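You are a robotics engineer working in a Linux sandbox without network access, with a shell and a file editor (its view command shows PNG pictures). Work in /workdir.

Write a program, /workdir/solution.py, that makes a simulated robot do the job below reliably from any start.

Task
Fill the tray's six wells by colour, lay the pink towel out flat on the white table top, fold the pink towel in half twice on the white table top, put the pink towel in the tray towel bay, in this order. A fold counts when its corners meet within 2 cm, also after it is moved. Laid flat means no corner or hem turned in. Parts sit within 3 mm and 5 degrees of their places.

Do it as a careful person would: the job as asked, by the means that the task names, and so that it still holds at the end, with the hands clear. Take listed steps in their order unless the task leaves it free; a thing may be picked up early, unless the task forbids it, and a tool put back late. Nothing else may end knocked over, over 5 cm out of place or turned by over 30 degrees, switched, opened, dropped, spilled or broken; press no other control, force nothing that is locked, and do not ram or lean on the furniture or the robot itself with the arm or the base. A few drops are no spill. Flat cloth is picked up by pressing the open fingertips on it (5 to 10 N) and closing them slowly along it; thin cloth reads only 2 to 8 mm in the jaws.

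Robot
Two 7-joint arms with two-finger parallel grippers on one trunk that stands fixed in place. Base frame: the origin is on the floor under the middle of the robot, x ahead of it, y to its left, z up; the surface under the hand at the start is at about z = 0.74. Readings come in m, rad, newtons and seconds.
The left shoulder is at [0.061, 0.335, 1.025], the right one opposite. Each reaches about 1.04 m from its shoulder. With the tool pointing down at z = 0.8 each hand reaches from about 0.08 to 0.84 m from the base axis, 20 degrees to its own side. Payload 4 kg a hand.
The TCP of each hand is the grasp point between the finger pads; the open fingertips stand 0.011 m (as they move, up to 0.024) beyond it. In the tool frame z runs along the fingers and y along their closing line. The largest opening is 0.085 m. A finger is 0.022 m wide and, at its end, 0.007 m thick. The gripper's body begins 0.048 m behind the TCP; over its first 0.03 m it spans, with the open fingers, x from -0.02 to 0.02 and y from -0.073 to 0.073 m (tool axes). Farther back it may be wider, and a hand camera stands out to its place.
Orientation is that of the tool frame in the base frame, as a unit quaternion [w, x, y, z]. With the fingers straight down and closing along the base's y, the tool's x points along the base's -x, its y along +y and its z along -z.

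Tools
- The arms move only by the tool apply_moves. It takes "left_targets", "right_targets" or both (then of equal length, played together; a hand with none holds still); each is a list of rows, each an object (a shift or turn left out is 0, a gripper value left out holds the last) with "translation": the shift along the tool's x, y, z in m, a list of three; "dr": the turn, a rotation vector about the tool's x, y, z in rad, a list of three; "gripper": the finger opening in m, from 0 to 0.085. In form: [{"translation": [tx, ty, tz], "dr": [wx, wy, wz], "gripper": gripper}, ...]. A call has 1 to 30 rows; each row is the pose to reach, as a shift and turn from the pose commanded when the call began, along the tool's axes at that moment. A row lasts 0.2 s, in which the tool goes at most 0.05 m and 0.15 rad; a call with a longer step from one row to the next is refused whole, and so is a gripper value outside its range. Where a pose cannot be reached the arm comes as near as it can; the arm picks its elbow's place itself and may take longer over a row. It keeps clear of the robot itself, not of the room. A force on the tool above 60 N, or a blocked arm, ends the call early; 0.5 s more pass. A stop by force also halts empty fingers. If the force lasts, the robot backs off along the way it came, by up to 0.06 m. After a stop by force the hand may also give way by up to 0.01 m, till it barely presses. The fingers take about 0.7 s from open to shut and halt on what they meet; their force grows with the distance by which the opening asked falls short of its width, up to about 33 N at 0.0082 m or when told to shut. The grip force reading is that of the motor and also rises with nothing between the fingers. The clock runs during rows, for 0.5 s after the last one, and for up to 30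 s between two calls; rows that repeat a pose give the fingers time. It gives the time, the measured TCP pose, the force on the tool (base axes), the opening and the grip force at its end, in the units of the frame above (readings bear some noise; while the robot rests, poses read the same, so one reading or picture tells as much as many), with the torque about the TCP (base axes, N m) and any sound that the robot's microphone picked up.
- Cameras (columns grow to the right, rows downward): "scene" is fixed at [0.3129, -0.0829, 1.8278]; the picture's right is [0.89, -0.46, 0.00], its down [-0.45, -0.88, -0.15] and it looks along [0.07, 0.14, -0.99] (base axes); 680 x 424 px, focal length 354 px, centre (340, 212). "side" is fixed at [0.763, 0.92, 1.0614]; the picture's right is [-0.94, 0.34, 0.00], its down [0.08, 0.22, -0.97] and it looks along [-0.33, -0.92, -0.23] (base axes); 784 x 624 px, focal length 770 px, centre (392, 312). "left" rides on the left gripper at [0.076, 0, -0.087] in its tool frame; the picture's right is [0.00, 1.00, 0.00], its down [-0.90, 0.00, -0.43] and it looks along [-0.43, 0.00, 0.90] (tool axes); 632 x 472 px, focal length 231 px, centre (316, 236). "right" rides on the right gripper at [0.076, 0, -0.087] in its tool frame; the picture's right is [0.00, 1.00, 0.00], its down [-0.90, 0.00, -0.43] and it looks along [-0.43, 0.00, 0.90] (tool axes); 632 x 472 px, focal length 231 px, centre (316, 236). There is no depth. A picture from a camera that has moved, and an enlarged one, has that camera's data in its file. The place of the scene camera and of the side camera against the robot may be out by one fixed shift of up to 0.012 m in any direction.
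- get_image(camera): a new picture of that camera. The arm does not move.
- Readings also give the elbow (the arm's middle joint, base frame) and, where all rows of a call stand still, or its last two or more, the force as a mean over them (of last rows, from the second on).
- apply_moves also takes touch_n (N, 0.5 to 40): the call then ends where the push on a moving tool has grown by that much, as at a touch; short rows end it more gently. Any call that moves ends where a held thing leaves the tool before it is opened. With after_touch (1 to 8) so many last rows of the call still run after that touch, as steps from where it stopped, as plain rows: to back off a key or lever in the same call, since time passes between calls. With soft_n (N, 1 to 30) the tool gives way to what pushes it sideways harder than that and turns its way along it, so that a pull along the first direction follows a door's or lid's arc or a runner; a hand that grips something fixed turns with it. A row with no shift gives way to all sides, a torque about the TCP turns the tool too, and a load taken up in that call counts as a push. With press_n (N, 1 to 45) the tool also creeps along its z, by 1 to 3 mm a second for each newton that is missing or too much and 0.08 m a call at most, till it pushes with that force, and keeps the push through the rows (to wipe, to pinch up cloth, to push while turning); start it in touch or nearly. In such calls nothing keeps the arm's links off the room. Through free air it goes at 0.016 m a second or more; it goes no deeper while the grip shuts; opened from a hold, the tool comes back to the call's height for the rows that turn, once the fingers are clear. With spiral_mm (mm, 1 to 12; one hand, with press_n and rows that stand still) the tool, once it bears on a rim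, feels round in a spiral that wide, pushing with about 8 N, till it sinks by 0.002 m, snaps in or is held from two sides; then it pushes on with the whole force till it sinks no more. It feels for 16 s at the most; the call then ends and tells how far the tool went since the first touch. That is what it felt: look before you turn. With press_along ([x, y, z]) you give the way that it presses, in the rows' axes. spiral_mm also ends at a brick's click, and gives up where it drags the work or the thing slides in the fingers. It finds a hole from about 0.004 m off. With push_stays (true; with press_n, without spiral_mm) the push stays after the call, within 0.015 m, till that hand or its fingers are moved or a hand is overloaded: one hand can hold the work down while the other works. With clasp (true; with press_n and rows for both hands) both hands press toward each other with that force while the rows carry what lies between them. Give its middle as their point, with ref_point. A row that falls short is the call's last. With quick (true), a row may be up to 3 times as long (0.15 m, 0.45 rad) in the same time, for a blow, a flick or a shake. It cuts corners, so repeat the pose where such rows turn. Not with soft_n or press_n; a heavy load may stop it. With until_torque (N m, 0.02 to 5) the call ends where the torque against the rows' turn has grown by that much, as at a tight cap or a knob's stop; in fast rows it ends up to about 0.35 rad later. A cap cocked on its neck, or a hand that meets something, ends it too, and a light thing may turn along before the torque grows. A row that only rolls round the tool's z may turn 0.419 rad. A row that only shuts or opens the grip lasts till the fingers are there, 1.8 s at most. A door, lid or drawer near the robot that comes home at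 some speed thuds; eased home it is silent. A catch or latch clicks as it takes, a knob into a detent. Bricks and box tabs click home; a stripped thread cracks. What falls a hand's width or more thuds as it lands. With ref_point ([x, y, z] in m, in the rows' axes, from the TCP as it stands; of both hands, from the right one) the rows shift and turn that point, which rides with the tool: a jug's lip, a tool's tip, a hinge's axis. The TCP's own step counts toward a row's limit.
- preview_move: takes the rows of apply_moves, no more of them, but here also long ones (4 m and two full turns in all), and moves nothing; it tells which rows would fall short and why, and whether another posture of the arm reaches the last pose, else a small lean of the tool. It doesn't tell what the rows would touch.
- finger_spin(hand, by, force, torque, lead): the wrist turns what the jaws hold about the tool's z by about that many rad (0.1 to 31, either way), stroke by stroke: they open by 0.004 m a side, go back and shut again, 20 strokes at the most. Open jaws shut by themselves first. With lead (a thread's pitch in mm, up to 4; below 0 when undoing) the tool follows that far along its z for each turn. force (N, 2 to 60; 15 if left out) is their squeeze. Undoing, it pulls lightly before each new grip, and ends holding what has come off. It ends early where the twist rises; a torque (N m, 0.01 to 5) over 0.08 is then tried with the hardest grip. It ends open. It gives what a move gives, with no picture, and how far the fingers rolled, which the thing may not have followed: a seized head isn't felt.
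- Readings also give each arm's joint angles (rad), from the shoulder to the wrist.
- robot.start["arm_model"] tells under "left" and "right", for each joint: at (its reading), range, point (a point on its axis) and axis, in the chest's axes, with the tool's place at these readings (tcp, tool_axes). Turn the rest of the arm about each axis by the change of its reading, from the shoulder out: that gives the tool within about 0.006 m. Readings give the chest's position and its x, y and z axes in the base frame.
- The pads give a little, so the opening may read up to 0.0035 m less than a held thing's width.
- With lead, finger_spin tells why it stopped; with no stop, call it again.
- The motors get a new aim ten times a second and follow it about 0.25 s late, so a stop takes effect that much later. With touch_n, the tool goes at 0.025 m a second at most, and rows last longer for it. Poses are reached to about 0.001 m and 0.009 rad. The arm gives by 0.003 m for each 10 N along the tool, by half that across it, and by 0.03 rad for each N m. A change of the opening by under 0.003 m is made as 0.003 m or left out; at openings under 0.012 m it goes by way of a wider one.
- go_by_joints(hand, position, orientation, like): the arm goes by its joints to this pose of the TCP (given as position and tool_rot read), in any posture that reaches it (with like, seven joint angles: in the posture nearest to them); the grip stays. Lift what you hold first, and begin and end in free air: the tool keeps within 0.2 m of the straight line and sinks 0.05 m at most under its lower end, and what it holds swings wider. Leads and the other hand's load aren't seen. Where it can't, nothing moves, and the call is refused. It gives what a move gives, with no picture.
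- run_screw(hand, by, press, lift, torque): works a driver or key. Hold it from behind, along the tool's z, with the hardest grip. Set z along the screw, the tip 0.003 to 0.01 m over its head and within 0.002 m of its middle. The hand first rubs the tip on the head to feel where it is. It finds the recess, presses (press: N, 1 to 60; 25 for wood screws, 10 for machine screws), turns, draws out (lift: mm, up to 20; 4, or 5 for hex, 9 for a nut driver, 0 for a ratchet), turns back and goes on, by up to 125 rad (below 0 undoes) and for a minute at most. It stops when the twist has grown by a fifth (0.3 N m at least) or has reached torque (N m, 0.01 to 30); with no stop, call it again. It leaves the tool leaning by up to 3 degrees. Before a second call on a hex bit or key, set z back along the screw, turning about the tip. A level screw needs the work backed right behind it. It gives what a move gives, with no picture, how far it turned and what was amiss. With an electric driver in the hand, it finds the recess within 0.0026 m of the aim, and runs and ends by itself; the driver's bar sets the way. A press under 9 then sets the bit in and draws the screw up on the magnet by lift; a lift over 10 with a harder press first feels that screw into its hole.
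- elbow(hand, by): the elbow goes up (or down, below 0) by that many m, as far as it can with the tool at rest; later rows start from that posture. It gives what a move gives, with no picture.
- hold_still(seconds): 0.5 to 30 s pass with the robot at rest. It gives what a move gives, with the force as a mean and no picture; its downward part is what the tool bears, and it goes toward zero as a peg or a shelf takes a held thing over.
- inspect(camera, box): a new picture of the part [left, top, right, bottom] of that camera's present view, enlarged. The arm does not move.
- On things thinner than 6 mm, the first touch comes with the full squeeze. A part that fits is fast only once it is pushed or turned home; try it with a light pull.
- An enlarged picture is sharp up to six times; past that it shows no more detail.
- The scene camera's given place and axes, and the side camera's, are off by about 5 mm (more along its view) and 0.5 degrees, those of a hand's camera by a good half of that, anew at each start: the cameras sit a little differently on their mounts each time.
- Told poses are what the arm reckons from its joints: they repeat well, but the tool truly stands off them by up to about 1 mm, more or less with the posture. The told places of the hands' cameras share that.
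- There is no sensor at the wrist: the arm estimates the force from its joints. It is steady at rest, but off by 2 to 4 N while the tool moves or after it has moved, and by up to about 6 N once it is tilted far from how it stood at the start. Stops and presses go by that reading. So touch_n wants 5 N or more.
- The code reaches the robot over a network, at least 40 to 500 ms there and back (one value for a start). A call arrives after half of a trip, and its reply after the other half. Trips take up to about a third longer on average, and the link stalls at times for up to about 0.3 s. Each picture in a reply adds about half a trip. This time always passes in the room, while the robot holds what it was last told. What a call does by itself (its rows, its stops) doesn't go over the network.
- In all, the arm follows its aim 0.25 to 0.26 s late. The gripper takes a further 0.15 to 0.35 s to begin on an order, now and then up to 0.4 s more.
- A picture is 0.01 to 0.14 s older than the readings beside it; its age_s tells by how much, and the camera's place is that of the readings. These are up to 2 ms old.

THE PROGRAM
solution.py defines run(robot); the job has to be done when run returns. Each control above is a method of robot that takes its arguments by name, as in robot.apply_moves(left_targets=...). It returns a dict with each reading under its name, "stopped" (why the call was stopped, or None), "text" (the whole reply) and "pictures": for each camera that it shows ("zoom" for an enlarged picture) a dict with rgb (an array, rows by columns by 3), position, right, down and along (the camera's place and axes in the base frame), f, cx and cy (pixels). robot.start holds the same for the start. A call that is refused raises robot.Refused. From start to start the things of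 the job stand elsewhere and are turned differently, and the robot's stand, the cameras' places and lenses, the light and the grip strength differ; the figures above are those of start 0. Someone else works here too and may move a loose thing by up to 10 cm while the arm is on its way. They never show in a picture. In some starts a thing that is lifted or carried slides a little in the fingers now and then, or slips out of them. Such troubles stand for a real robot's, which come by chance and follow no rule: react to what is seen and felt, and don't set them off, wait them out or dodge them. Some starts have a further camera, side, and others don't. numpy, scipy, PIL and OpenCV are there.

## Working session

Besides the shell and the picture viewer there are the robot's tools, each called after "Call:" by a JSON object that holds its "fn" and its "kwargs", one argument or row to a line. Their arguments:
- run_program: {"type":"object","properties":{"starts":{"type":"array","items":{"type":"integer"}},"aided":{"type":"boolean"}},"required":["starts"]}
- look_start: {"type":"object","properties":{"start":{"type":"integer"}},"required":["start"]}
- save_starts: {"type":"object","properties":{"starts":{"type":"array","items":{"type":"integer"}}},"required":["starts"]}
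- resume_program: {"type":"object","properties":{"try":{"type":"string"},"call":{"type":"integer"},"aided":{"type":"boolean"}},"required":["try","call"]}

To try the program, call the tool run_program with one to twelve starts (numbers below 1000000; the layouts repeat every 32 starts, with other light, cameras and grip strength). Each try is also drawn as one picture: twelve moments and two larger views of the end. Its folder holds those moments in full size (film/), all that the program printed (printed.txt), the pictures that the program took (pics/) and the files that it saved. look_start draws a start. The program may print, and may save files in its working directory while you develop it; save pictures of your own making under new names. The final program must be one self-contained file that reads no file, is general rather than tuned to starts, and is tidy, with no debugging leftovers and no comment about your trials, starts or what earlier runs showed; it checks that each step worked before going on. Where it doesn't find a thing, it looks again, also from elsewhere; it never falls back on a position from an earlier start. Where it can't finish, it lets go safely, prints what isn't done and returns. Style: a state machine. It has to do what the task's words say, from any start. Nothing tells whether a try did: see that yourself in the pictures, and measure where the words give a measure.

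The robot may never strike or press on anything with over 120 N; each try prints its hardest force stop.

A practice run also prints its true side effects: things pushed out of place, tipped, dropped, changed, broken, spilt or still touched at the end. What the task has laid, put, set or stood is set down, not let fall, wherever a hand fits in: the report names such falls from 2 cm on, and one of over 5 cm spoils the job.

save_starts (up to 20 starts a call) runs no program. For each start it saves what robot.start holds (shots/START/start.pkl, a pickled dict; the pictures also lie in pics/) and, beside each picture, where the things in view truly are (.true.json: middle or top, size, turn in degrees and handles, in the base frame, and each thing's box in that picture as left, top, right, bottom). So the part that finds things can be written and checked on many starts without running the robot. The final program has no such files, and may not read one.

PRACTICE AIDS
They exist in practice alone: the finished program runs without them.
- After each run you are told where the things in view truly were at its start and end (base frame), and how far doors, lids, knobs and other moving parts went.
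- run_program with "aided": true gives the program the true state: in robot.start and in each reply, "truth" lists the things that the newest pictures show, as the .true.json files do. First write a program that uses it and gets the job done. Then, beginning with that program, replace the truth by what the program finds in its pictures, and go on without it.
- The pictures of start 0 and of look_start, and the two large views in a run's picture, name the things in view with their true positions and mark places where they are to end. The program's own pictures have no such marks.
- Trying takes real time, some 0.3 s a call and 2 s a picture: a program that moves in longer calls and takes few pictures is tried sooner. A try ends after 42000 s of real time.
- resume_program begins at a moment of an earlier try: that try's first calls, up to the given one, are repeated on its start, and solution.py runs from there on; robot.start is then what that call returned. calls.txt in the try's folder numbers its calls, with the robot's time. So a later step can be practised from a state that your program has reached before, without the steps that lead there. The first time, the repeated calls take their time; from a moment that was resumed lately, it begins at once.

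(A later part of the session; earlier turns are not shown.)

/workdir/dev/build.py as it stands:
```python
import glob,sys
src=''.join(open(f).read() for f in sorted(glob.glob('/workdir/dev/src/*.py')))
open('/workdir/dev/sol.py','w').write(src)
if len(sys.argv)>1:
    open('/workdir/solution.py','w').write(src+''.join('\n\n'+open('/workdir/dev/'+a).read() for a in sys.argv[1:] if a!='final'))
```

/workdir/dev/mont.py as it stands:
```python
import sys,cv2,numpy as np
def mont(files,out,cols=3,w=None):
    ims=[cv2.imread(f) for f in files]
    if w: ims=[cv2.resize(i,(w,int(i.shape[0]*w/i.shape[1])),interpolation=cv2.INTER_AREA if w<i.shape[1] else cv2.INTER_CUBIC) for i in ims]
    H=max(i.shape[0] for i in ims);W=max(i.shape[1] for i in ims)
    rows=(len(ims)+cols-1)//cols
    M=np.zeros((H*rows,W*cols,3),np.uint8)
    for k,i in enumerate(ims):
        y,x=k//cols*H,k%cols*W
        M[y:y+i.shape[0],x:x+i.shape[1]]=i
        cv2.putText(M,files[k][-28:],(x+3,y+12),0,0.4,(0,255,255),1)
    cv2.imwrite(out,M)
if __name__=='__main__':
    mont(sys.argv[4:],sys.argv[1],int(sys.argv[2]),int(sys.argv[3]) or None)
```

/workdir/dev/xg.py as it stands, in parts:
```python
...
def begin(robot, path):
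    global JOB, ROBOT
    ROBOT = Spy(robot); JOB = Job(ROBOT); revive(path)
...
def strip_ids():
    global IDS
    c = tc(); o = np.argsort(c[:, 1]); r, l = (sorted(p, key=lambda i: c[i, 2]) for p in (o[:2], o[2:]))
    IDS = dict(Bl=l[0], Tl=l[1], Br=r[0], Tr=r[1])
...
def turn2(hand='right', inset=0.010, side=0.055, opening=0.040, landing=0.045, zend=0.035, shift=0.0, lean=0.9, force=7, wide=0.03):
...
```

```bash
cd /workdir/dev; cat xg.py; cat e31.py; cat dbg.py; cat sh.sh res.sh
```

```text
SIDES = dict(zip(HANDS, (1, -1)))
IDS = None
def tc():
    ROBOT.get_image(camera='scene'); return np.array(ROBOT.truth['pink towel']['own_corners'])
def ids():
    global IDS
    c = tc(); m = c[:, :2] - c[:, :2].mean(0)
    IDS = {n: int((m @ d).argmax()) for n, d in (('fl', (1, 1)), ('fr', (1, -1)), ('nl', (-1, 1)), ('nr', (-1, -1)))}
def C():
    c = tc(); return {n: c[i] for n, i in IDS.items()}
def show(tag, side=True):
    c = C(); t = ROBOT.truth['pink towel']
    if side:
        try: ROBOT.get_image(camera='side')
        except Exception: pass
    print('SHOW', f'{tag:12s}', ROBOT.n, *[f"{n} {v[0]*1000:.0f} {v[1]*1000:.0f} {v[2]*1000-740:.0f} |" for n, v in c.items()], 'top', round(t['top_z'] * 1000 - 740), 'w', [round(JOB.arms.width(h) * 1000, 1) for h in HANDS])
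    return {n: v[:2] for n, v in c.items()}
def foldC(sign, lean, x_end, offset=0.0, zend=0.025):
    cloth, arms, tz = JOB.cloth, JOB.arms, 0.74
    c = show('flat', False)
    far, near = {'left': c['fl'], 'right': c['fr']}, {'left': c['nl'], 'right': c['nr']}
    to_left = unit(far["left"] - far["right"] + near["left"] - near["right"]); to_far = -left_of(to_left)
    middle = sum(c.values()) / 4
    trail = sign * to_far
    spots = {h: Spot((far[h] + near[h]) / 2 - side * 0.04 * to_left + offset * trail, trail) for h, side in SIDES.items()}
    yaws = {h: nearest_turn(closing_yaw(to_far), arms.middle_yaw(h, middle), math.pi) for h in HANDS}
    take = {h: arms.leant_into_reach(h, tips_at(spots[h].xy, tz + LAYER, yaws[h], opening=0.04)) for h in HANDS}
    cloth.pinch(take); show('pinched')
    d0 = (x_end - middle[0]) * sign
    def at(h, d, z, ln): return tips_at(spots[h].xy + d * trail, tz + z, yaws[h], ln * lean * trail)
    arms.go(cloth.within_reach({h: [at(h, 0, 0.1, 0), at(h, 0.3 * (d0 + 0.14), 0.185, 0), at(h, d0 + 0.15, 0.185, 0.4)] for h in HANDS}), rest=2)
    show('hang')
    arms.go(cloth.within_reach({h: [at(h, d0 + 0.13, 0.14, 0.6), at(h, d0 + 0.04, 0.05, 0.95), at(h, d0 + 0.015, zend + 0.003, 1), at(h, d0, zend, 1)] for h in HANDS}), speed=0.15)
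    show('held')
    arms.go({h: arms.aim[h].but(grip=0.022, by=UP * 0.004) for h in HANDS})
    arms.go(cloth.within_reach({h: [arms.aim[h].but(by=-0.025 * arms.aim[h].rot[:, 2]), at(h, d0 - 0.04, 0.12, 0.4)] for h in HANDS}))
    return show('folded')
def stroke(hand, a, b, z, tag, speed=0.04):
    cloth, arms = JOB.cloth, JOB.arms
    yaw = nearest_turn(angle_of(b - a), arms.middle_yaw(hand, a), math.pi)
    p, q = (arms.leant_into_reach(hand, tips_at(x, 0.74 + z, yaw, opening=0.0)) for x in (a, b))
    cloth.fly({hand: p.but(by=UP * 0.04, grip=0.0)}, 0.1)
    arms.go({hand: p}, speed=0.1)
    arms.go({hand: q}, speed=speed)
    print('   force', arms.reading[hand + '_force'], 'lean', p.lean)
    show(tag + ' held')
    arms.go({hand: q.but(by=UP * 0.04)})
    return show(tag, False)
def begin(robot, path):
    global JOB, ROBOT
    ROBOT = Spy(robot); JOB = Job(ROBOT); revive(path)
NS = 0
def snap(tag, cam='side', at=None, half=0.13):
    global NS
    NS += 1
    whole = JOB.eyes.look(cam) if cam in HANDS else View(ROBOT.get_image(camera=cam)['pictures'][cam], np.ones(3) * 200)
    at = np.array(ROBOT.truth['pink towel']['centre']) if at is None else at
    JOB.eyes.mount.setdefault(cam, np.zeros(6))
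    v = JOB.eyes.close_up(whole, cam, at + half * np.array([[1, 0, 0], [-1, 0, 0], [0, 1, 0], [0, -1, 0], [0, 0, .5]]), 0)
    im = np.clip(v.raw * (190 / np.percentile(v.raw, 80)), 0, 255).astype(np.uint8)
    cv2.imwrite(f's{NS:02d}_{tag}.png', im[..., ::-1])
def spread(c):
    return {a + b: round(1000 * norm(c[a] - c[b])) for a, b in itertools.combinations(c, 2)}
def strip_ids():
    global IDS
    c = tc(); o = np.argsort(c[:, 1]); r, l = (sorted(p, key=lambda i: c[i, 2]) for p in (o[:2], o[2:]))
    IDS = dict(Bl=l[0], Tl=l[1], Br=r[0], Tr=r[1])
def watch(xy):
    pose = Pose((xy[0] - 0.085, xy[1], 0.80), -2 * math.pi + 0.0)
    JOB.cloth.fly({'left': pose.but(grip=0.085)}, 0.15)
def fold2(inset=0.030, side=0.050, opening=0.044, apex=0.125, lean=0.96, zend=0.035, landing=0.047, hold=False, look=True):
    cloth, arms, tz = JOB.cloth, JOB.arms, 0.74
    c = show('strip', False)
    left, right = (c['Bl'] + c['Tl']) / 2, (c['Br'] + c['Tr']) / 2
    to_left = unit(left - right); to_far = -left_of(to_left)
    start = left - inset * to_left + side * to_far
    yaw = nearest_turn(closing_yaw(to_left), arms.middle_yaw("right", (left + right) / 2), math.pi)
    take = arms.leant_into_reach("right", tips_at(start, tz + 2 * LAYER, yaw, opening=opening))
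    top = tips_at(start - 0.125 * to_left, tz + apex, yaw)
    cloth.fly({"left": cloth.aside("left"), "right": top.but(grip=opening)})
    cloth.pinch({"right": take}, opening); show('pinched', False)
    now = arms.aim["right"]
    rise = arc(now.xyz, at_height(2 * top.xyz - now.xyz, now.xyz[2]), top.xyz[2] - now.xyz[2], np.arange(1, 7) / 12)
    arms.go(cloth.within_reach({"right": [now.towards(top, k / 6).but(xyz=xyz) for k, xyz in enumerate(rise, 1)]}), speed=0.2, rest=1)
    c = show('top', False); snap('top')
    stack = (c['Br'] + c['Tr']) / 2
    end = at_height(stack + side * to_far + landing * to_left, tz + zend)
    tips = top.xyz - UP * tip_length(0.005)
    fall = arc(at_height(2 * tips - end, end[2]), end, tips[2] - end[2], np.arange(7, 13) / 12)
    arms.go({"right": [tips_at(xyz, xyz[2], yaw, min(1.0, k / 5) * lean * to_left) for k, xyz in enumerate(fall, 1)]}, speed=0.2)
    show('held', False); print('   tips', end); snap('held')
    if hold:
        p = tips_at(stack + 0.03 * to_far + (landing + hold) * to_left, tz + 0.024, nearest_turn(closing_yaw(to_far), arms.middle_yaw('left', stack), math.pi), -0.2 * to_left, 0.03)
        cloth.fly({'left': p.but(by=UP * 0.04, grip=0.03)}, 0.15)
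        arms.go({'left': p}, speed=0.05); show('pressed', False); print(arms.reading['left_force']); snap('pressed')
    elif look:
        watch(stack + 0.13 * to_left); snap('heldL', 'left', at_height(stack + 0.08 * to_left, 0.75), 0.1)
    arms.go({"right": arms.aim["right"].but(by=UP * 0.004, grip=0.030)})
    now = arms.aim["right"]
    arms.go({"right": [now.but(by=-0.05 * now.rot[:, 2]), tips_at(end[:2] - 0.2 * to_left, tz + 0.18, yaw)]})
    c = show('open', False); print(spread(c))
    if hold:
        arms.go({'left': p.but(by=UP * 0.05)}, speed=0.05)
        c = show('free', False); print(spread(c))
    if look:
        watch(stack + 0.13 * to_left); snap('openL', 'left', at_height(stack + 0.08 * to_left, 0.75), 0.1)
    snap('end')
    return c
def rel(c, trail):
    ref = min(c, key=lambda k: C()[k][2]) if 0 else 'Br'
    return ' '.join(f"{k} ({(v - c[ref]) @ trail * 1000:.0f},{(v - c[ref]) @ left_of(trail) * 1000:.0f})" for k, v in c.items()) + ' max %d' % max(spread(c).values())
def hang2(hand='right', side=0.06, opening=0.044, phi=1.57, offset=0.0, lean_end=0.85, d0=-0.03, force=7, zend=0.03):
    cloth, arms, tz = JOB.cloth, JOB.arms, 0.74
    c = show('strip', False)
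    left, right = (c['Bl'] + c['Tl']) / 2, (c['Br'] + c['Tr']) / 2
    to_left = unit(left - right); middle = np.array(ROBOT.truth['pink towel']['centre'][:2])
    to_roll = left_of(to_left) * np.sign((middle - left) @ left_of(to_left))
    trail = to_left if hand == 'right' else -to_left
    start = (left + right) / 2 + side * to_roll + offset * trail
    yaw = nearest_turn(closing_yaw(to_left), arms.middle_yaw(hand, start), math.pi)
    take = arms.leant_into_reach(hand, tips_at(start, tz + 2 * LAYER, yaw, opening=opening))
    other = HANDS[hand == 'left']
    cloth.fly({other: cloth.aside(other)})
    cloth.pinch({hand: take}, opening, force); show('pinched', False); snap('pinched')
    def at(d, z, ln): return tips_at(start + (d0 + d) * trail, tz + z, yaw, ln * trail)
    arms.go(cloth.within_reach({hand: [at(-d0, 0.1, 0), at(-d0, 0.185, 0)]}), rest=2)
    show('hang0', False); snap('hang0', at=at_height(start, 0.83))
    arms.go({hand: at(0.17, 0.175, phi)}, rest=3)
    show('hang', False); snap('hang', at=at_height(start + 0.17 * trail, 0.83))
    arms.go({hand: [at(0.16, 0.14, phi), at(0.09, 0.10, phi), at(0.06, 0.085, phi)]}, speed=0.12)
    print('   ', rel(show('down', False), trail)); snap('down')
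    arms.go({hand: [at(0.02, 0.05, (phi + lean_end) / 2), at(0, zend, lean_end)]}, speed=0.12)
    print('   ', rel(show('held', False), trail)); snap('held')
    arms.go({hand: arms.aim[hand].but(grip=0.03, by=UP * 0.004)})
    arms.go({hand: [arms.aim[hand].but(by=-0.03 * arms.aim[hand].rot[:, 2]), at(-0.06, 0.14, 0.3)]})
    c = show('folded', False); print('   ', rel(c, trail)); snap('end')
    return c
def hanglay(spots, yaws, trail, d0, phis, report, lean_end=0.85, zend=0.028, z0=LAYER, opening=0.04, force=7):
    cloth, arms, tz = JOB.cloth, JOB.arms, 0.74
    cloth.pinch({h: arms.leant_into_reach(h, tips_at(spots[h], tz + z0, yaws[h], opening=opening)) for h in spots}, opening, force)
    def at(d, z, ln): return {h: tips_at(spots[h] + (d0 + d) * trail, tz + z, yaws[h], ln * trail) for h in spots}
    def go(*steps, **k): arms.go(Spreader.together(steps), **k)
    arms.go(cloth.within_reach(Spreader.together([at(-d0, 0.1, 0), at(-d0, 0.18, 0)])))
    for n, phi in enumerate(phis):
        if n: go(at(0.06, 0.11, lean_end), at(0.14, 0.18, lean_end))
        go(at(0.17, 0.18, phi), rest=4)
        c = C(); print('   hang z', {k: round(v[2] * 1000 - 740) for k, v in c.items()}, end='')
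        go(at(0.16, 0.14, phi), at(0.09, 0.10, phi), at(0.06, 0.085, phi), at(0.02, 0.05, (phi + lean_end) / 2), at(0, zend, lean_end), speed=0.12)
        print(' phi', phi, report({k: v[:2] for k, v in C().items()}), [round(arms.width(h) * 1000, 1) for h in spots])
    arms.go({h: arms.aim[h].but(grip=0.026, by=UP * 0.004) for h in spots})
    arms.go(cloth.within_reach({h: [arms.aim[h].but(by=-0.03 * arms.aim[h].rot[:, 2]), at(-0.03, 0.14, 0.3)[h]] for h in spots}))
    c = show('folded', False); print('   ', report(c)); snap('end')
    return c
def hang1(phis, x_end=0.58, side=0.04, **k):
    c = show('flat', False)
    far, near = {'left': c['fl'], 'right': c['fr']}, {'left': c['nl'], 'right': c['nr']}
    to_left = unit(far["left"] - far["right"] + near["left"] - near["right"]); to_far = -left_of(to_left)
    middle = sum(c.values()) / 4
    spots = {h: (far[h] + near[h]) / 2 - s * side * to_left for h, s in SIDES.items()}
    yaws = {h: nearest_turn(closing_yaw(to_far), JOB.arms.middle_yaw(h, middle), math.pi) for h in HANDS}
    def report(c): return ' '.join(f"{s}: over {(c['f' + s] - c['n' + s]) @ to_far * 1000:.0f} s {(c['f' + s] - c['n' + s]) @ to_left * 1000:.0f}" for s in 'lr')
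    return hanglay(spots, yaws, to_far, x_end - middle[0], phis, report, **k)
def hang2b(phis, hand='right', side=0.045, d0=-0.1, offset=0.0, opening=0.044, **k):
    c = show('strip', False)
    left, right = (c['Bl'] + c['Tl']) / 2, (c['Br'] + c['Tr']) / 2
    to_left = unit(left - right); middle = np.array(ROBOT.truth['pink towel']['centre'][:2])
    to_roll = left_of(to_left) * np.sign((middle - left) @ left_of(to_left))
    trail = to_left if hand == 'right' else -to_left
    start = (left + right) / 2 + side * to_roll + offset * trail
    other = HANDS[hand == 'left']
    JOB.cloth.fly({other: JOB.cloth.aside(other)})
    yaw = nearest_turn(closing_yaw(to_left), JOB.arms.middle_yaw(hand, start), math.pi)
    return hanglay({hand: start}, {hand: yaw}, trail, d0, phis, lambda c: rel(c, trail), z0=2 * LAYER, opening=opening, **k)
def rep1(c):
    a = unit(c['Bl'] - c['Br']); o = -left_of(a)
    return ' '.join(f"{s}: over {(c['T' + s] - c['B' + s]) @ o * 1000:.0f} s {(c['T' + s] - c['B' + s]) @ a * 1000:.0f}" for s in 'lr')
def rolltube(z, by, back=0.135, side=0.05, hands=HANDS, opening=0.03):
    cloth, arms = JOB.cloth, JOB.arms
    c = {k: v[:2] for k, v in C().items()}
    a = unit(c['Bl'] - c['Br']); o = -left_of(a)
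    P = {}
    for h in hands:
        xy = c['B' + h[0]] - back * o - SIDES[h] * side * a
        yaw = nearest_turn(closing_yaw(a), arms.middle_yaw(h, xy), math.pi)
        P[h] = tips_at(xy, 0.74 + z, yaw, opening=opening)
    cloth.fly({h: p.but(by=UP * 0.04, grip=opening) for h, p in P.items()}, 0.1)
    arms.go(P, speed=0.1)
    print('  down', rep1(show('down', False)))
    arms.go({h: p.but(by=at_height(-by * o, 0.0)) for h, p in P.items()}, speed=0.04)
    print('  rolled', z, by, rep1(show('rolled', False))); snap('rolled', half=0.17)
    arms.go({h: arms.aim[h].but(by=UP * 0.04) for h in P}, speed=0.1)
    c = show('up', False); print('  up', rep1(c))
    return c
def tuck1(over=(-0.0, -0.0), s=0.0, x_o=0.60, landing=0.02, zend=0.018, lean=0.0):
    cloth, arms, tz = JOB.cloth, JOB.arms, 0.74
    c = show('flat', False)
    far, near = {'left': c['fl'], 'right': c['fr']}, {'left': c['nl'], 'right': c['nr']}
    to_left = unit(far["left"] - far["right"]); to_far = -left_of(to_left)
    spots = {h: far[h] - HEM_INSET * to_far - side * CORNER_INSET * to_left for h, side in SIDES.items()}
    yaws = {h: nearest_turn(closing_yaw(to_far), arms.middle_yaw(h, sum(c.values()) / 4), math.pi) for h in HANDS}
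    cloth.pinch({h: arms.leant_into_reach(h, tips_at(spots[h], tz + LAYER, yaws[h], opening=0.04)) for h in HANDS})
    show('pinched', False)
    d0 = x_o - (far['left'][0] + far['right'][0]) / 2
    def at(u, z): return {h: tips_at(spots[h] + (d0 - u) * to_far, tz + z, yaws[h]) for h in HANDS}
    def go(*steps, **k): arms.go(cloth.within_reach(Spreader.together(steps)), **k)
    go(at(d0, 0.1), at(0.03, 0.25), at(0.03, 0.32), at(-0.04, 0.32), rest=2); show('hang', False)
    go(at(-0.02, 0.27), at(0.07, 0.20), at(0.18, 0.135), speed=0.2)
    go(at(0.15, 0.125), rest=1)
    c = show('half', False); snap('half', half=0.2)
    under = {'left': c['nl'], 'right': c['nr']}
    a = unit(under['left'] - under['right']); o = -left_of(a)
    width = norm(spots['left'] - spots['right'])
    mid = (under['left'] + under['right']) / 2 + s * a
    ends = {h: at_height(mid + side * width / 2 * a + (ov - landing) * o, tz + zend) for (h, side), ov in zip(SIDES.items(), over)}
    paths = {}
    for h in HANDS:
        top = arms.aim[h].xyz + arms.aim[h].rot[:, 2] * tip_length(0.005); end = ends[h]
        paths[h] = [tips_at(p[:2], p[2], yaws[h], -min(1, k / 5) * lean * o) for k, p in enumerate(arc(at_height(2 * top - end, end[2]), end, top[2] - end[2], np.arange(7, 13) / 12), 1)]
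    arms.go(cloth.within_reach(paths), speed=0.2)
    def report(c): return ' '.join(f"{k}: over {(c['f' + k] - c['n' + k]) @ o * 1000:.0f} s {(c['f' + k] - c['n' + k]) @ a * 1000:.0f}" for k in 'lr')
    print('   ', report(show('held', False))); snap('held', half=0.2)
    cloth.let_go(HANDS)
    c = show('folded', False); print('RESULT1', over, s, report(c)); snap('folded', half=0.2)
def tuck2(hand='right', inset=0.030, side=0.055, opening=0.044, landing=0.035, zend=0.03, shift=0.0, lean=0.0):
    cloth, arms, tz = JOB.cloth, JOB.arms, 0.74
    c = show('strip', False)
    left, right = (c['Bl'] + c['Tl']) / 2, (c['Br'] + c['Tr']) / 2
    to_left = unit(left - right); middle = np.array(ROBOT.truth['pink towel']['centre'][:2])
    to_roll = left_of(to_left) * np.sign((middle - left) @ left_of(to_left))
    start = right + inset * to_left + side * to_roll
    other = HANDS[hand == 'left']
    cloth.fly({other: cloth.aside(other)})
    yaw = nearest_turn(closing_yaw(to_left), arms.middle_yaw(hand, start), math.pi)
    cloth.pinch({hand: arms.leant_into_reach(hand, tips_at(start, tz + 2 * LAYER, yaw, opening=opening))}, opening)
    show('pinched', False)
    def at(u, z): return tips_at(start + (u - inset + shift) * to_left, tz + z, yaw)
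    def go(*steps, **k): arms.go(cloth.within_reach({hand: list(steps)}), **k)
    go(at(0.06, 0.1), at(0.06, 0.25), at(0.03, 0.31), at(-0.04, 0.31), rest=2); show('hang', False); snap('hang', at=at_height(right, 0.9), half=0.25)
    go(at(-0.02, 0.255), at(0.07, 0.19), at(0.18, 0.13), speed=0.2)
    go(at(0.15, 0.12), rest=1)
    c = show('half', False); snap('half')
    stack = (c['Bl'] + c['Tl']) / 2
    end = at_height(stack + side * to_roll + landing * to_left, tz + zend)
    top = arms.aim[hand].xyz + arms.aim[hand].rot[:, 2] * tip_length(0.005)
    arms.go({hand: [tips_at(p[:2], p[2], yaw, min(1, k / 5) * lean * to_left) for k, p in enumerate(arc(at_height(2 * top - end, end[2]), end, top[2] - end[2], np.arange(7, 13) / 12), 1)]}, speed=0.2)
    print('   ', rel(show('held', False), -to_left)); snap('held')
    cloth.let_go([hand], opening)
    c = show('folded', False); print('RESULT2', rel(c, -to_left)); snap('end')
def turn2(hand='right', inset=0.010, side=0.055, opening=0.040, landing=0.045, zend=0.035, shift=0.0, lean=0.9, force=7, wide=0.03):
    cloth, arms, tz = JOB.cloth, JOB.arms, 0.74
    c = show('strip', False); print('   ', rep1(c))
    left, right = (c['Bl'] + c['Tl']) / 2, (c['Br'] + c['Tr']) / 2
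    to_left = unit(left - right); middle = np.array(ROBOT.truth['pink towel']['centre'][:2])
    to_roll = left_of(to_left) * np.sign((middle - left) @ left_of(to_left))
    start = left - inset * to_left + side * to_roll
    other = HANDS[hand == 'left']
    cloth.fly({other: cloth.aside(other)})
    yaw = nearest_turn(closing_yaw(to_left), arms.middle_yaw(hand, start), math.pi)
    cloth.pinch({hand: arms.leant_into_reach(hand, tips_at(start, tz + 2 * LAYER, yaw, opening=opening))}, opening, force)
    show('pinched', False)
    def at(u, z): return tips_at(right + side * to_roll + (u + shift) * to_left, tz + z, yaw)
    def go(*steps, **k): arms.go(cloth.within_reach({hand: list(steps)}), **k)
    go(at(0.24, 0.1), at(0.12, 0.25), at(0.04, 0.32), at(-0.04, 0.32), rest=2); show('hang', False)
    go(at(-0.02, 0.27), at(0.07, 0.20), at(0.18, 0.135), speed=0.2)
    go(at(0.15, 0.125), rest=1)
    c = show('half', False); snap('half')
    stack = (c['Br'] + c['Tr']) / 2
    end = at_height(stack + side * to_roll + landing * to_left, tz + zend)
    top = arms.aim[hand].xyz + arms.aim[hand].rot[:, 2] * tip_length(0.005)
    arms.go({hand: [tips_at(p[:2], p[2], yaw, min(1, k / 5) * lean * to_left) for k, p in enumerate(arc(at_height(2 * top - end, end[2]), end, top[2] - end[2], np.arange(7, 13) / 12), 1)]}, speed=0.2)
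    print('   ', rel(show('held', False), -to_left)); snap('held')
    arms.go({hand: arms.aim[hand].but(by=UP * 0.004, grip=wide)})
    now = arms.aim[hand]
    arms.go({hand: [now.but(by=-0.05 * now.rot[:, 2]), tips_at(end[:2] - 0.1 * to_left, tz + 0.18, yaw)]})
    c = show('folded', False); print('RESULT2', rel(c, -to_left)); snap('end')
def run(robot):
    import glob
    begin(robot, glob.glob('/workdir/runs/030_start18/k05*')[0]); strip_ids()
    turn2()
np.set_printoptions(precision=4, suppress=True, linewidth=200)
ROBOT = None
import builtins
def print(*a, **k):
    with open('log.txt', 'a') as f: builtins.print(*a, **k, file=f)
def note(*a):
    print(f"[{JOB.arms.reading['time']:6.1f}]", *[round(float(x), 4) if isinstance(x, (float, np.floating)) else x for x in a])
class Spy:
    def __init__(self, robot):
        self._r = robot; self.start = robot.start; self.Refused = robot.Refused; self.truth = {}; self.n = 0; self.aided = 'truth' in robot.start
        self._see(robot.start)
    def _see(self, r):
        for t in r.get('truth', []) or []: self.truth[t['name']] = t
    def __getattr__(self, name):
        def call(**k):
            r = getattr(self._r, name)(**k); self.n += 1; self._see(r)
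            snd = [l for l in r['text'].split('\n') if 'sound' in l.lower() or 'heard' in l.lower()]
            if snd: print('   SOUND', self.n, snd)
            if r.get('stopped') and 'as much as was asked' not in r['stopped']: print('   STOP', self.n, r['stopped'])
            if 'out of reach' in r['text']: print('   REACH', self.n, [l for l in r['text'].split('\n') if 'out of reach' in l])
            return r
        return call
def terr(part):
    t = [v for k, v in ROBOT.truth.items() if k.startswith(part.kind.colour)]
    if not t: return ''
    t = t[0]
    return 'err ' + str(((part.at(part.kind.height / 2) - t['centre']) * 1000).round(1)) + (' TILT %s' % t['tilt'] if t['tilt'] else '')
import pickle, time
NK = 0
def plain(o):
    if isinstance(o, View): return dict(rgb=np.clip(o.raw, 0, 255).astype(np.uint8), f=o.f, cx=o.centre[0], cy=o.centre[1], position=o.place, right=o.axes[:, 0], down=o.axes[:, 1], along=o.axes[:, 2], white=o.white, hidden=np.packbits(o.hidden > 0))
    if isinstance(o, Tray): return dict(top=o.top, rot=o.rot, wells=o.wells)
    if isinstance(o, list): return [plain(x) for x in o]
    return o
_vinit = View.__init__
def _vi(self, picture, *a, **k):
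    _vinit(self, picture, *a, **k); self.raw = picture['rgb']
View.__init__ = _vi
def stash(tag, **things):
    global NK
    NK += 1
    if ROBOT.aided: ROBOT.get_image(camera='scene')
    things = {k: plain(v) for k, v in things.items()}
    things.update(truth=dict(ROBOT.truth), call=ROBOT.n, mount=JOB.eyes.mount, tray_=plain(JOB.wells.tray), place=JOB.spreader.place, folder={k: v for k, v in vars(JOB.folder).items() if k not in ('cloth', 'arms')})
    pickle.dump(things, open(f'k{NK:02d}_{tag}.pkl', 'wb'))
    t = ROBOT.truth.get('pink towel')
    print('   KEEP', NK, tag, 'call', ROBOT.n, t and t['lies_open'], t and t['own_corners'])
def keep(relief, low, high):
    stash('relief', views=relief.views, low=low, high=high)
def peek(tag):
    if 'side' in ROBOT.start['pictures']: ROBOT.get_image(camera='side')
def tell(tag):
    if ROBOT.aided:
        ROBOT.get_image(camera='scene'); peek(tag)
        r = JOB.arms.reading
        print('   TELL', tag, ROBOT.n, ROBOT.truth['pink towel']['own_corners'], [r[h + '_position'] for h in HANDS], [r[h + '_grip_width'] for h in HANDS])
def revive(path):
    d = pickle.load(open(path, 'rb'))
    JOB.eyes.mount.update(d['mount']); JOB.wells.tray = Tray(**d['tray_']); JOB.spreader.place = d['place']
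    JOB.wells.seated = {c: np.eye(3) for c in KINDS}
    for h in HANDS: JOB.arms.opening[h] = JOB.arms.width(h)
    for k, v in d.get('folder', {}).items(): setattr(JOB.folder, k, v)
    if 'low' in d:
        views = []
        for p in d['views']:
            v = View(p, p['white']); v.hidden = np.unpackbits(p['hidden'])[:v.height * v.width].reshape(v.height, v.width) * np.uint8(255); views.append(v)
        JOB.cloth.latest = Relief(views, d['low'], d['high'], 0.74); JOB.cloth.towel_at = JOB.cloth.latest.middle
cd /workdir/runs; d=$(ls -d [0-9]*_start* | sort | tail -1); echo $d; cut -c1-170 $d/log.txt; python3 ../dev/mont.py ../dev/m1.png ${1:-3} ${2:-560} $(ls $d/s*.png)
# usage: res.sh run kNN state  -> builds a resume program, prints the call number
f=$(ls /workdir/runs/$1/$2_*.pkl)
cat > /workdir/dev/r2.py <<EOT
def run(robot):
    global JOB, ROBOT
    ROBOT = Spy(robot)
    JOB = Job(ROBOT)
    revive('$f')
    $4
    JOB.run('$3')
    print('calls', ROBOT.n)
EOT
cd /workdir/dev; python3 build.py dbg.py r2.py
```

```bash
cd /workdir/dev; cat > e31.py <<'EOF'
def run(robot):
    import glob
    begin(robot, glob.glob('/workdir/runs/030_start18/k05*')[0]); strip_ids()
    turn2(inset=0.028, opening=0.044, landing=0.05)
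EOF
python3 build.py dbg.py xg.py e31.py; cat ../runs/041_start18/log.txt | cut -c1-200
```

```text
SHOW strip        2 Bl 713 71 7 | Tl 723 72 16 | Br 714 -242 3 | Tr 722 -245 12 | top 25 w [25.6, 26.0]
    l: over 10 s 1 r: over 8 s -3
[ 377.7] pinched {'right': 0.0044}
SHOW pinched      8 Bl 714 90 10 | Tl 704 81 37 | Br 720 -225 3 | Tr 728 -228 12 | top 39 w [25.6, 4.4]
SHOW hang         10 Bl 672 -291 99 | Tl 699 -263 345 | Br 660 -234 3 | Tr 730 -194 50 | top 345 w [25.6, 4.4]
SHOW half         13 Bl 698 -199 24 | Tl 702 -73 151 | Br 659 -233 3 | Tr 725 -161 3 | top 151 w [25.6, 4.4]
SHOW held         17 Bl 698 -198 25 | Tl 673 -161 72 | Br 659 -232 3 | Tr 725 -161 3 | top 72 w [25.6, 4.4]
    Bl (-34,39) Tl (-71,14) Br (0,0) Tr (-71,66) max 97
SHOW folded       22 Bl 698 -199 24 | Tl 699 -187 32 | Br 659 -232 3 | Tr 725 -161 3 | top 55 w [25.6, 30.4]
RESULT2 Bl (-33,39) Tl (-45,40) Br (0,0) Tr (-71,66) max 97
```

Call:
{"fn": "resume_program", "kwargs": {
  "try": "038_start18",
  "call": 259,
  "aided": true
}}

```text
start 18: the program ran to its end; ended at 394 s after 24 calls; force stops 0; side effects: none; picture: runs/042_start18/film.png
truly, at the start (base frame, m): green mask cup middle [0.57, 0.319, 0.763], turned -73.0 degrees; orange scrub pot middle [0.599, 0.221, 0.765], turned -73.0 degrees; blue toner flask middle [0.617, 0.027, 0.783], turned -94.0 degrees; black charcoal tub middle [0.512, 0.017, 0.766], turned 38.0 degrees; red balm stick middle [0.565, 0.097, 0.771], turned 84.0 degrees; purple face roller middle [0.81, 0.39, 0.796], turned 39.0 degrees; pink towel middle [0.79, 0.198, 0.759], its own corners [[0.803, 0.211, 0.743], [0.9, 0.153, 0.748], [0.688, 0.125, 0.743], [0.773, 0.325, 0.744]], 36% lying open; white table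 top top [0.608, -0.256, 0.74], turned 90.0 degrees; tray towel bay top [0.39, 0.225, 0.745], turned 90.0 degrees; roller holder middle [0.648, 0.393, 0.753], turned -90.0 degrees; facial tray middle [0.39, 0.269, 0.752], turned -90.0 degrees
truly, at the end (base frame, m): green mask cup middle [0.463, 0.373, 0.768], turned -74.0 degrees; orange scrub pot middle [0.402, 0.392, 0.77], turned -44.0 degrees; blue toner flask middle [0.36, 0.35, 0.788], turned -93.0 degrees; black charcoal tub middle [0.305, 0.366, 0.771], turned 68.0 degrees; red balm stick middle [0.341, 0.398, 0.776], turned 144.0 degrees; purple face roller middle [0.411, 0.344, 0.801], turned 0.0 degrees; pink towel middle [0.649, -0.178, 0.755], its own corners [[0.741, -0.259, 0.745], [0.718, -0.22, 0.743], [0.728, -0.174, 0.773], [0.735, -0.176, 0.781]], 27% lying open; white table top top [0.608, -0.256, 0.74], turned 90.0 degrees; tray towel bay top [0.39, 0.224, 0.745], turned 90.0 degrees; facial tray middle [0.39, 0.268, 0.752], turned -90.0 degrees
```

```bash
cd /workdir/dev; bash sh.sh 3 560
```

```text
042_start18
SHOW strip        2 Bl 713 71 7 | Tl 723 72 16 | Br 714 -242 3 | Tr 722 -245 12 | top 25 w [25.6, 26.0]
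    l: over 10 s 1 r: over 8 s -3
[ 378.4] pinched {'right': 0.0096}
SHOW pinched      8 Bl 708 75 8 | Tl 715 81 16 | Br 717 -228 3 | Tr 726 -230 12 | top 28 w [25.6, 9.6]
SHOW hang         10 Bl 707 -254 304 | Tl 716 -250 312 | Br 715 -242 44 | Tr 754 -257 59 | top 333 w [25.6, 9.2]
SHOW half         13 Bl 704 -64 112 | Tl 714 -60 122 | Br 718 -220 3 | Tr 741 -259 5 | top 142 w [25.6, 9.2]
SHOW held         17 Bl 721 -162 41 | Tl 727 -163 50 | Br 717 -220 3 | Tr 741 -259 5 | top 81 w [25.6, 8.0]
    Bl (-58,4) Tl (-57,10) Br (0,0) Tr (39,24) max 99
SHOW folded       22 Bl 728 -174 33 | Tl 735 -176 41 | Br 718 -220 3 | Tr 741 -259 5 | top 59 w [25.6, 30.0]
RESULT2 Bl (-46,10) Tl (-44,17) Br (0,0) Tr (39,23) max 86
```

View /workdir/dev/m1.png

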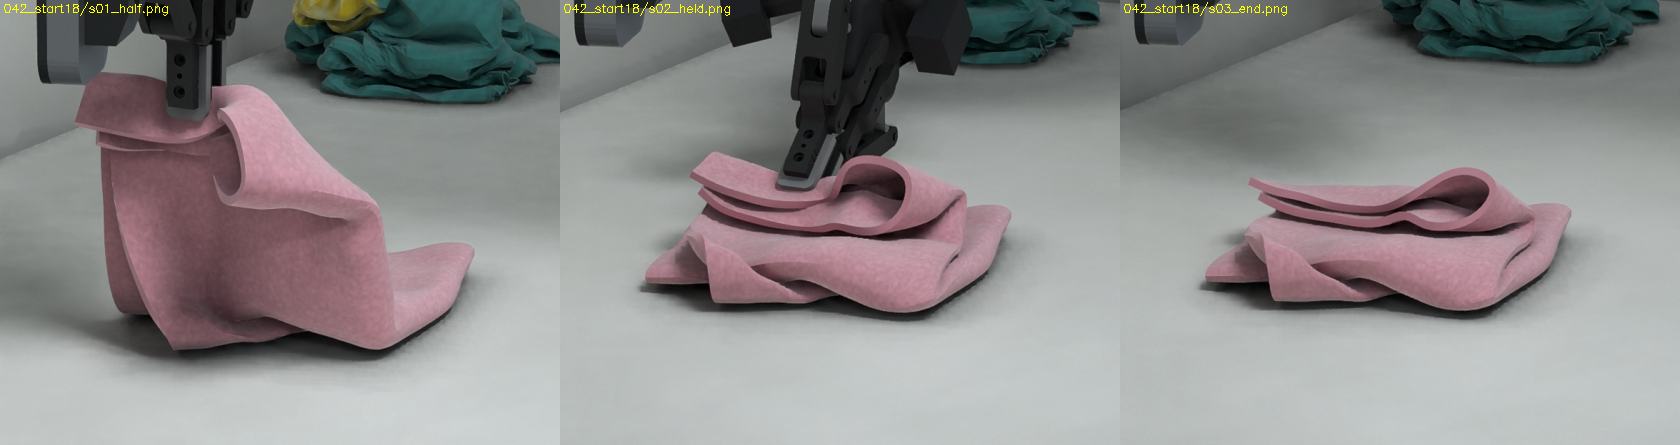

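```bash
cd /workdir
cut -c1-190 runs/037_start18/log.txt | grep -v pinched; echo; cut -c1-190 runs/038_start18/log.txt | grep -v pinched; echo; cut -c1-190 runs/039_start18/log.txt | grep -v pinched | tail -22; grep -h RESULT runs/033_start*/log.txt | cut -c1-200
```

```text
SHOW strip        2 Bl 348 66 3 | Tl 341 63 5 | Br 354 -252 3 | Tr 342 -250 12 | top 31 w [22.0, 22.0]
SHOW hang0        12 Bl 343 -85 35 | Tl 325 -70 58 | Br 348 -104 34 | Tr 342 -120 43 | top 200 w [22.0, 8.8]
SHOW hang         16 Bl 348 -2 35 | Tl 333 1 63 | Br 361 -23 27 | Tr 365 -43 24 | top 188 w [22.0, 6.8]
SHOW down         20 Bl 345 -23 14 | Tl 332 -45 8 | Br 348 -26 8 | Tr 343 -35 3 | top 96 w [22.0, 6.8]
    Bl (3,3) Tl (-19,16) Br (0,0) Tr (-9,5) max 26
SHOW held         24 Bl 340 -51 14 | Tl 326 -73 9 | Br 343 -54 8 | Tr 337 -62 3 | top 51 w [22.0, 6.4]
    Bl (3,3) Tl (-19,17) Br (0,0) Tr (-8,6) max 26
SHOW folded       29 Bl 340 -51 14 | Tl 326 -73 8 | Br 343 -55 8 | Tr 337 -62 3 | top 55 w [22.0, 30.4]
    Bl (4,3) Tl (-18,17) Br (0,0) Tr (-7,6) max 26

SHOW flat         2 fl 644 74 6 | fr 649 -237 9 | nl 331 64 3 | nr 339 -253 7 | top 10 w [40.4, 40.0]
   hang z {'fl': 37, 'fr': 39, 'nl': 38, 'nr': 38} phi 0.6 l: over 8 s 4 r: over 6 s -2 [4.4, 4.0]
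   hang z {'fl': 40, 'fr': 41, 'nl': 38, 'nr': 37} phi 1.0 l: over 9 s 2 r: over 9 s -0 [4.4, 4.0]
   hang z {'fl': 43, 'fr': 44, 'nl': 41, 'nr': 38} phi 1.3 l: over 9 s 2 r: over 10 s -1 [4.0, 4.0]
   hang z {'fl': 46, 'fr': 46, 'nl': 41, 'nr': 38} phi 1.57 l: over 9 s 1 r: over 11 s -1 [3.6, 4.0]
   hang z {'fl': 40, 'fr': 41, 'nl': 38, 'nr': 33} phi 1.0 l: over 10 s -0 r: over 8 s -4 [3.6, 4.0]
   hang z {'fl': 44, 'fr': 42, 'nl': 40, 'nr': 35} phi 1.3 l: over 10 s 1 r: over 7 s -3 [3.6, 4.0]
SHOW folded       40 fl 723 72 16 | fr 722 -245 12 | nl 713 71 7 | nr 714 -242 3 | top 25 w [25.6, 26.0]
    l: over 10 s 1 r: over 8 s -3
SHOW strip        44 Bl 713 71 7 | Tl 723 72 16 | Br 714 -242 3 | Tr 722 -245 12 | top 25 w [25.6, 26.0]
   hang z {'Bl': 39, 'Tl': 49, 'Br': 35, 'Tr': 47} phi 0.6 Bl (8,1) Tl (7,-7) Br (0,0) Tr (-20,-23) max 37 [7.6]
   hang z {'Bl': 38, 'Tl': 51, 'Br': 32, 'Tr': 42} phi 0.9 Bl (8,-3) Tl (8,-10) Br (0,0) Tr (-16,-26) max 33 [7.6]
   hang z {'Bl': 43, 'Tl': 57, 'Br': 34, 'Tr': 42} phi 1.2 Bl (6,-6) Tl (-1,-12) Br (0,0) Tr (-19,-29) max 35 [6.8]
   hang z {'Bl': 46, 'Tl': 65, 'Br': 36, 'Tr': 38} phi 1.5 Bl (3,-9) Tl (-10,-14) Br (0,0) Tr (-17,-23) max 29 [6.0]
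   hang z {'Bl': 38, 'Tl': 54, 'Br': 29, 'Tr': 38} phi 0.9 Bl (6,-12) Tl (-4,-19) Br (0,0) Tr (-19,-23) max 30 [6.0]
   hang z {'Bl': 43, 'Tl': 63, 'Br': 32, 'Tr': 38} phi 1.2 Bl (4,-11) Tl (-7,-17) Br (0,0) Tr (-16,-22) max 27 [5.6]
SHOW folded       82 Bl 737 -38 19 | Tl 743 -49 25 | Br 726 -42 9 | Tr 748 -58 3 | top 46 w [25.6, 26.4]
    Bl (4,-11) Tl (-7,-17) Br (0,0) Tr (-16,-22) max 27

SHOW strip        3 Bl 713 71 7 | Tl 723 72 16 | Br 714 -242 3 | Tr 722 -245 12 | top 25 w [25.6, 26.0]
l: over 10 s 1 r: over 8 s -3
SHOW down         9 Bl 713 71 7 | Tl 723 72 16 | Br 714 -242 3 | Tr 722 -245 12 | top 25 w [29.6, 30.0]
  down l: over 10 s 1 r: over 8 s -3
SHOW rolled       11 Bl 713 71 7 | Tl 723 71 16 | Br 713 -243 3 | Tr 718 -245 13 | top 19 w [29.6, 30.0]
  rolled 0.018 0.02 l: over 10 s 0 r: over 5 s -2
SHOW up           15 Bl 713 71 7 | Tl 723 70 16 | Br 711 -244 3 | Tr 715 -247 13 | top 21 w [29.6, 30.0]
  up l: over 10 s -1 r: over 4 s -3
SHOW down         19 Bl 713 71 7 | Tl 723 70 16 | Br 711 -244 3 | Tr 715 -247 13 | top 20 w [29.6, 30.0]
  down l: over 10 s -1 r: over 4 s -3
SHOW rolled       21 Bl 713 70 7 | Tl 722 69 15 | Br 708 -244 3 | Tr 709 -247 13 | top 17 w [29.6, 30.0]
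  rolled 0.015 0.02 l: over 9 s -1 r: over 1 s -3
SHOW up           25 Bl 713 70 7 | Tl 722 68 15 | Br 707 -244 3 | Tr 709 -247 13 | top 18 w [29.6, 30.0]
  up l: over 9 s -2 r: over 2 s -3
SHOW down         29 Bl 713 70 7 | Tl 722 68 15 | Br 707 -244 3 | Tr 709 -247 13 | top 17 w [29.6, 30.0]
  down l: over 9 s -2 r: over 2 s -3
SHOW rolled       31 Bl 713 68 7 | Tl 720 66 15 | Br 700 -246 3 | Tr 700 -249 13 | top 16 w [29.6, 30.0]
  rolled 0.012 0.02 l: over 7 s -2 r: over 0 s -3
SHOW up           35 Bl 713 67 7 | Tl 721 65 15 | Br 698 -247 3 | Tr 698 -250 13 | top 17 w [29.6, 30.0]
  up l: over 8 s -2 r: over 0 s -3
RESULT C30 held l: over  16.0 s  -0.1 dz   9 r: over  11.0 s  -1.1 dz   7 top 0.776 [array([-0.5 , -0.01]), array([-0.5,  0. ])]
RESULT C30 l: over  15.0 s  -0.1 dz   9 r: over  11.0 s  -1.1 dz   7 top 0.77 [0.0041, 0.0041]
RESULT A45 held l: over -40.3 s   7.5 dz  15 r: over -57.0 s  -1.2 dz  24 top 0.783 [array([ 0.82, -0.04]), array([ 0.82, -0.02])]
RESULT A45 l: over  19.5 s  12.8 dz   3 r: over -11.5 s  12.6 dz  12 top 0.759 ([0.0041, 0.0035], [20, 15], [[0.0, 0.0], [-1.0, 0.0]])
RESULT C55 held l: over  10.9 s  10.1 dz   8 r: over   0.9 s  11.0 dz   9 top 0.776 [array([0.98, 0.  ]), array([0.98, 0.02])]
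RESULT C55 l: over  10.9 s  10.1 dz   8 r: over   0.9 s  11.0 dz   8 top 0.763 [0.0041, 0.0041]
RESULT C55 held l: over  17.9 s  -4.4 dz   0 r: over  15.0 s  -1.3 dz   0 top 0.774 [array([ 0.98, -0.03]), array([ 0.98, -0.02])]
RESULT C55 l: over  17.9 s  -4.4 dz   0 r: over  15.0 s  -1.3 dz   0 top 0.773 [0.0042, 0.0042]
RESULT C30 held l: over  15.8 s  -9.9 dz  10 r: over  10.0 s  -0.3 dz   7 top 0.777 [array([-0.5 ,  0.03]), array([-0.5 ,  0.05])]
RESULT C30 l: over  15.8 s -10.9 dz   9 r: over  10.0 s  -0.3 dz   7 top 0.766 [0.0039, 0.0039]
RESULT C55 held l: over  23.7 s   9.7 dz   3 r: over  23.0 s   0.7 dz   0 top 0.776 [array([0.97, 0.02]), array([0.98, 0.03])]
RESULT C55 l: over  23.7 s   8.8 dz   0 r: over  23.0 s   0.7 dz   0 top 0.773 [0.0041, 0.0043]
RESULT C55 held l: over  19.0 s   1.2 dz   6 r: over  16.0 s   0.1 dz  15 top 0.774 [array([ 0.98, -0.  ]), array([0.98, 0.01])]
RESULT C55 l: over  19.0 s   2.2 dz   6 r: over  14.0 s   0.1 dz  15 top 0.76 [0.006, 0.0048]
RESULT A0 held l: over -33.8 s  18.6 dz  11 r: over -50.1 s   1.9 dz  43 top 0.787 [array([ 0.01, -0.01]), array([0.02, 0.  ])]
RESULT A0 l: over  33.2 s  19.4 dz   0 r: over  -1.5 s  11.9 dz   9 top 0.758 ([0.0036, 0.0029], [16, 12], [[0.0, 0.0], [0.0, 0.0]])
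RESULT C30 held l: over  11.1 s  -1.5 dz   3 r: over  10.9 s   2.5 dz   8 top 0.777 [array([-0.5 ,  0.01]), array([-0.5 ,  0.03])]
RESULT C30 l: over  11.1 s  -1.5 dz   3 r: over  10.9 s   2.5 dz   8 top 0.772 [0.004, 0.004]
RESULT A45 held l: over -35.1 s  13.7 dz  26 r: over -45.1 s   6.6 dz  34 top 0.781 [array([ 0.81, -0.03]), array([ 0.74, -0.01])]
RESULT A45 l: over  16.9 s  14.2 dz  10 r: over  -3.0 s   5.0 dz   4 top 0.759 ([0.0043, 0.0036], [17, 31], [[0.0, 0.0], [0.0, 0.0]])
RESULT A45 held l: over -42.0 s   9.1 dz  23 r: over -55.0 s   1.2 dz  24 top 0.781 [array([ 0.82, -0.01]), array([ 0.78, -0.01])]
RESULT A45 l: over -63.0 s   9.2 dz  12 r: over -93.0 s   6.3 dz  11 top 0.763 ([0.0038, 0.0029], [17, 26], [[0.0, 0.0], [0.0, 0.0]])
RESULT A45 held l: over -26.0 s  15.1 dz  30 r: over -51.0 s   6.2 dz  26 top 0.777 [array([ 0.82, -0.01]), array([ 0.74, -0.01])]
RESULT A45 l: over  22.1 s  17.9 dz  -2 r: over  -6.0 s  12.0 dz   4 top 0.758 ([0.004, 0.0044], [14, 20], [[-1.0, 0.0], [0.0, 0.0]])
RESULT C55 held l: over  11.0 s  -0.9 dz   9 r: over  19.0 s  -0.8 dz   0 top 0.772 [array([ 0.98, -0.  ]), array([0.98, 0.02])]
RESULT C55 l: over  11.0 s  -0.9 dz   9 r: over  19.0 s  -0.8 dz   0 top 0.759 [0.0044, 0.006]
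RESULT A0 held l: over -29.9 s  20.8 dz  28 r: over -53.0 s  -0.2 dz  20 top 0.787 [array([ 0.02, -0.02]), array([0.02, 0.01])]
RESULT A0 l: over -48.7 s  15.0 dz  11 r: over -65.3 s   5.3 dz  12 top 0.766 ([0.0036, 0.004], [21, 20], [[1.0, 0.0], [0.0, 0.0]])
RESULT C30 held l: over   8.9 s   2.4 dz   3 r: over  12.0 s   0.6 dz   4 top 0.778 [array([-0.5 ,  0.01]), array([-0.5 ,  0.03])]
RESULT C30 l: over   7.9 s   2.4 dz   3 r: over  12.0 s   0.6 dz   4 top 0.772 [0.0044, 0.0044]
RESULT C55 held l: over  10.0 s   7.0 dz   2 r: over   9.0 s   4.0 dz   4 top 0.773 [array([ 0.98, -0.01]), array([0.98, 0.01])]
RESULT C55 l: over  10.0 s   7.0 dz   1 r: over   9.0 s   4.0 dz   4 top 0.761 [0.0041, 0.0043]
RESULT A0 held l: over -32.8 s  12.5 dz  27 r: over -50.9 s   7.8 dz  28 top 0.785 [array([ 0.01, -0.01]), array([0.02, 0.  ])]
RESULT A0 l: over  39.4 s  22.4 dz   0 r: over   1.2 s  13.0 dz   9 top 0.758 ([0.0043, 0.0043], [11, 20], [[0.0, 1.0], [0.0, 0.0]])
RESULT C30 held l: over  18.0 s   0.8 dz   0 r: over  11.0 s   0.9 dz   2 top 0.775 [array([-0.5 , -0.02]), array([-0.5, -0. ])]
RESULT C30 l: over  18.0 s   0.8 dz  -1 r: over  12.0 s   0.8 dz   2 top 0.772 [0.0044, 0.0039]
RESULT A45 held l: over -35.5 s  12.6 dz  26 r: over -56.0 s   0.5 dz  21 top 0.784 [array([0.81, 0.02]), array([0.74, 0.03])]
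RESULT A45 l: over   9.4 s   9.6 dz  14 r: over   0.0 s   0.0 dz   8 top 0.759 ([0.0039, 0.0039], [17, 18], [[0.0, 1.0], [0.0, 0.0]])
RESULT C55 held l: over  13.4 s  12.6 dz   2 r: over  25.7 s  23.2 dz  14 top 0.774 [array([ 0.98, -0.04]), array([ 0.98, -0.02])]
RESULT C55 l: over  13.4 s  12.6 dz   2 r: over  25.7 s  23.2 dz  15 top 0.768 [0.0039, 0.006]
```

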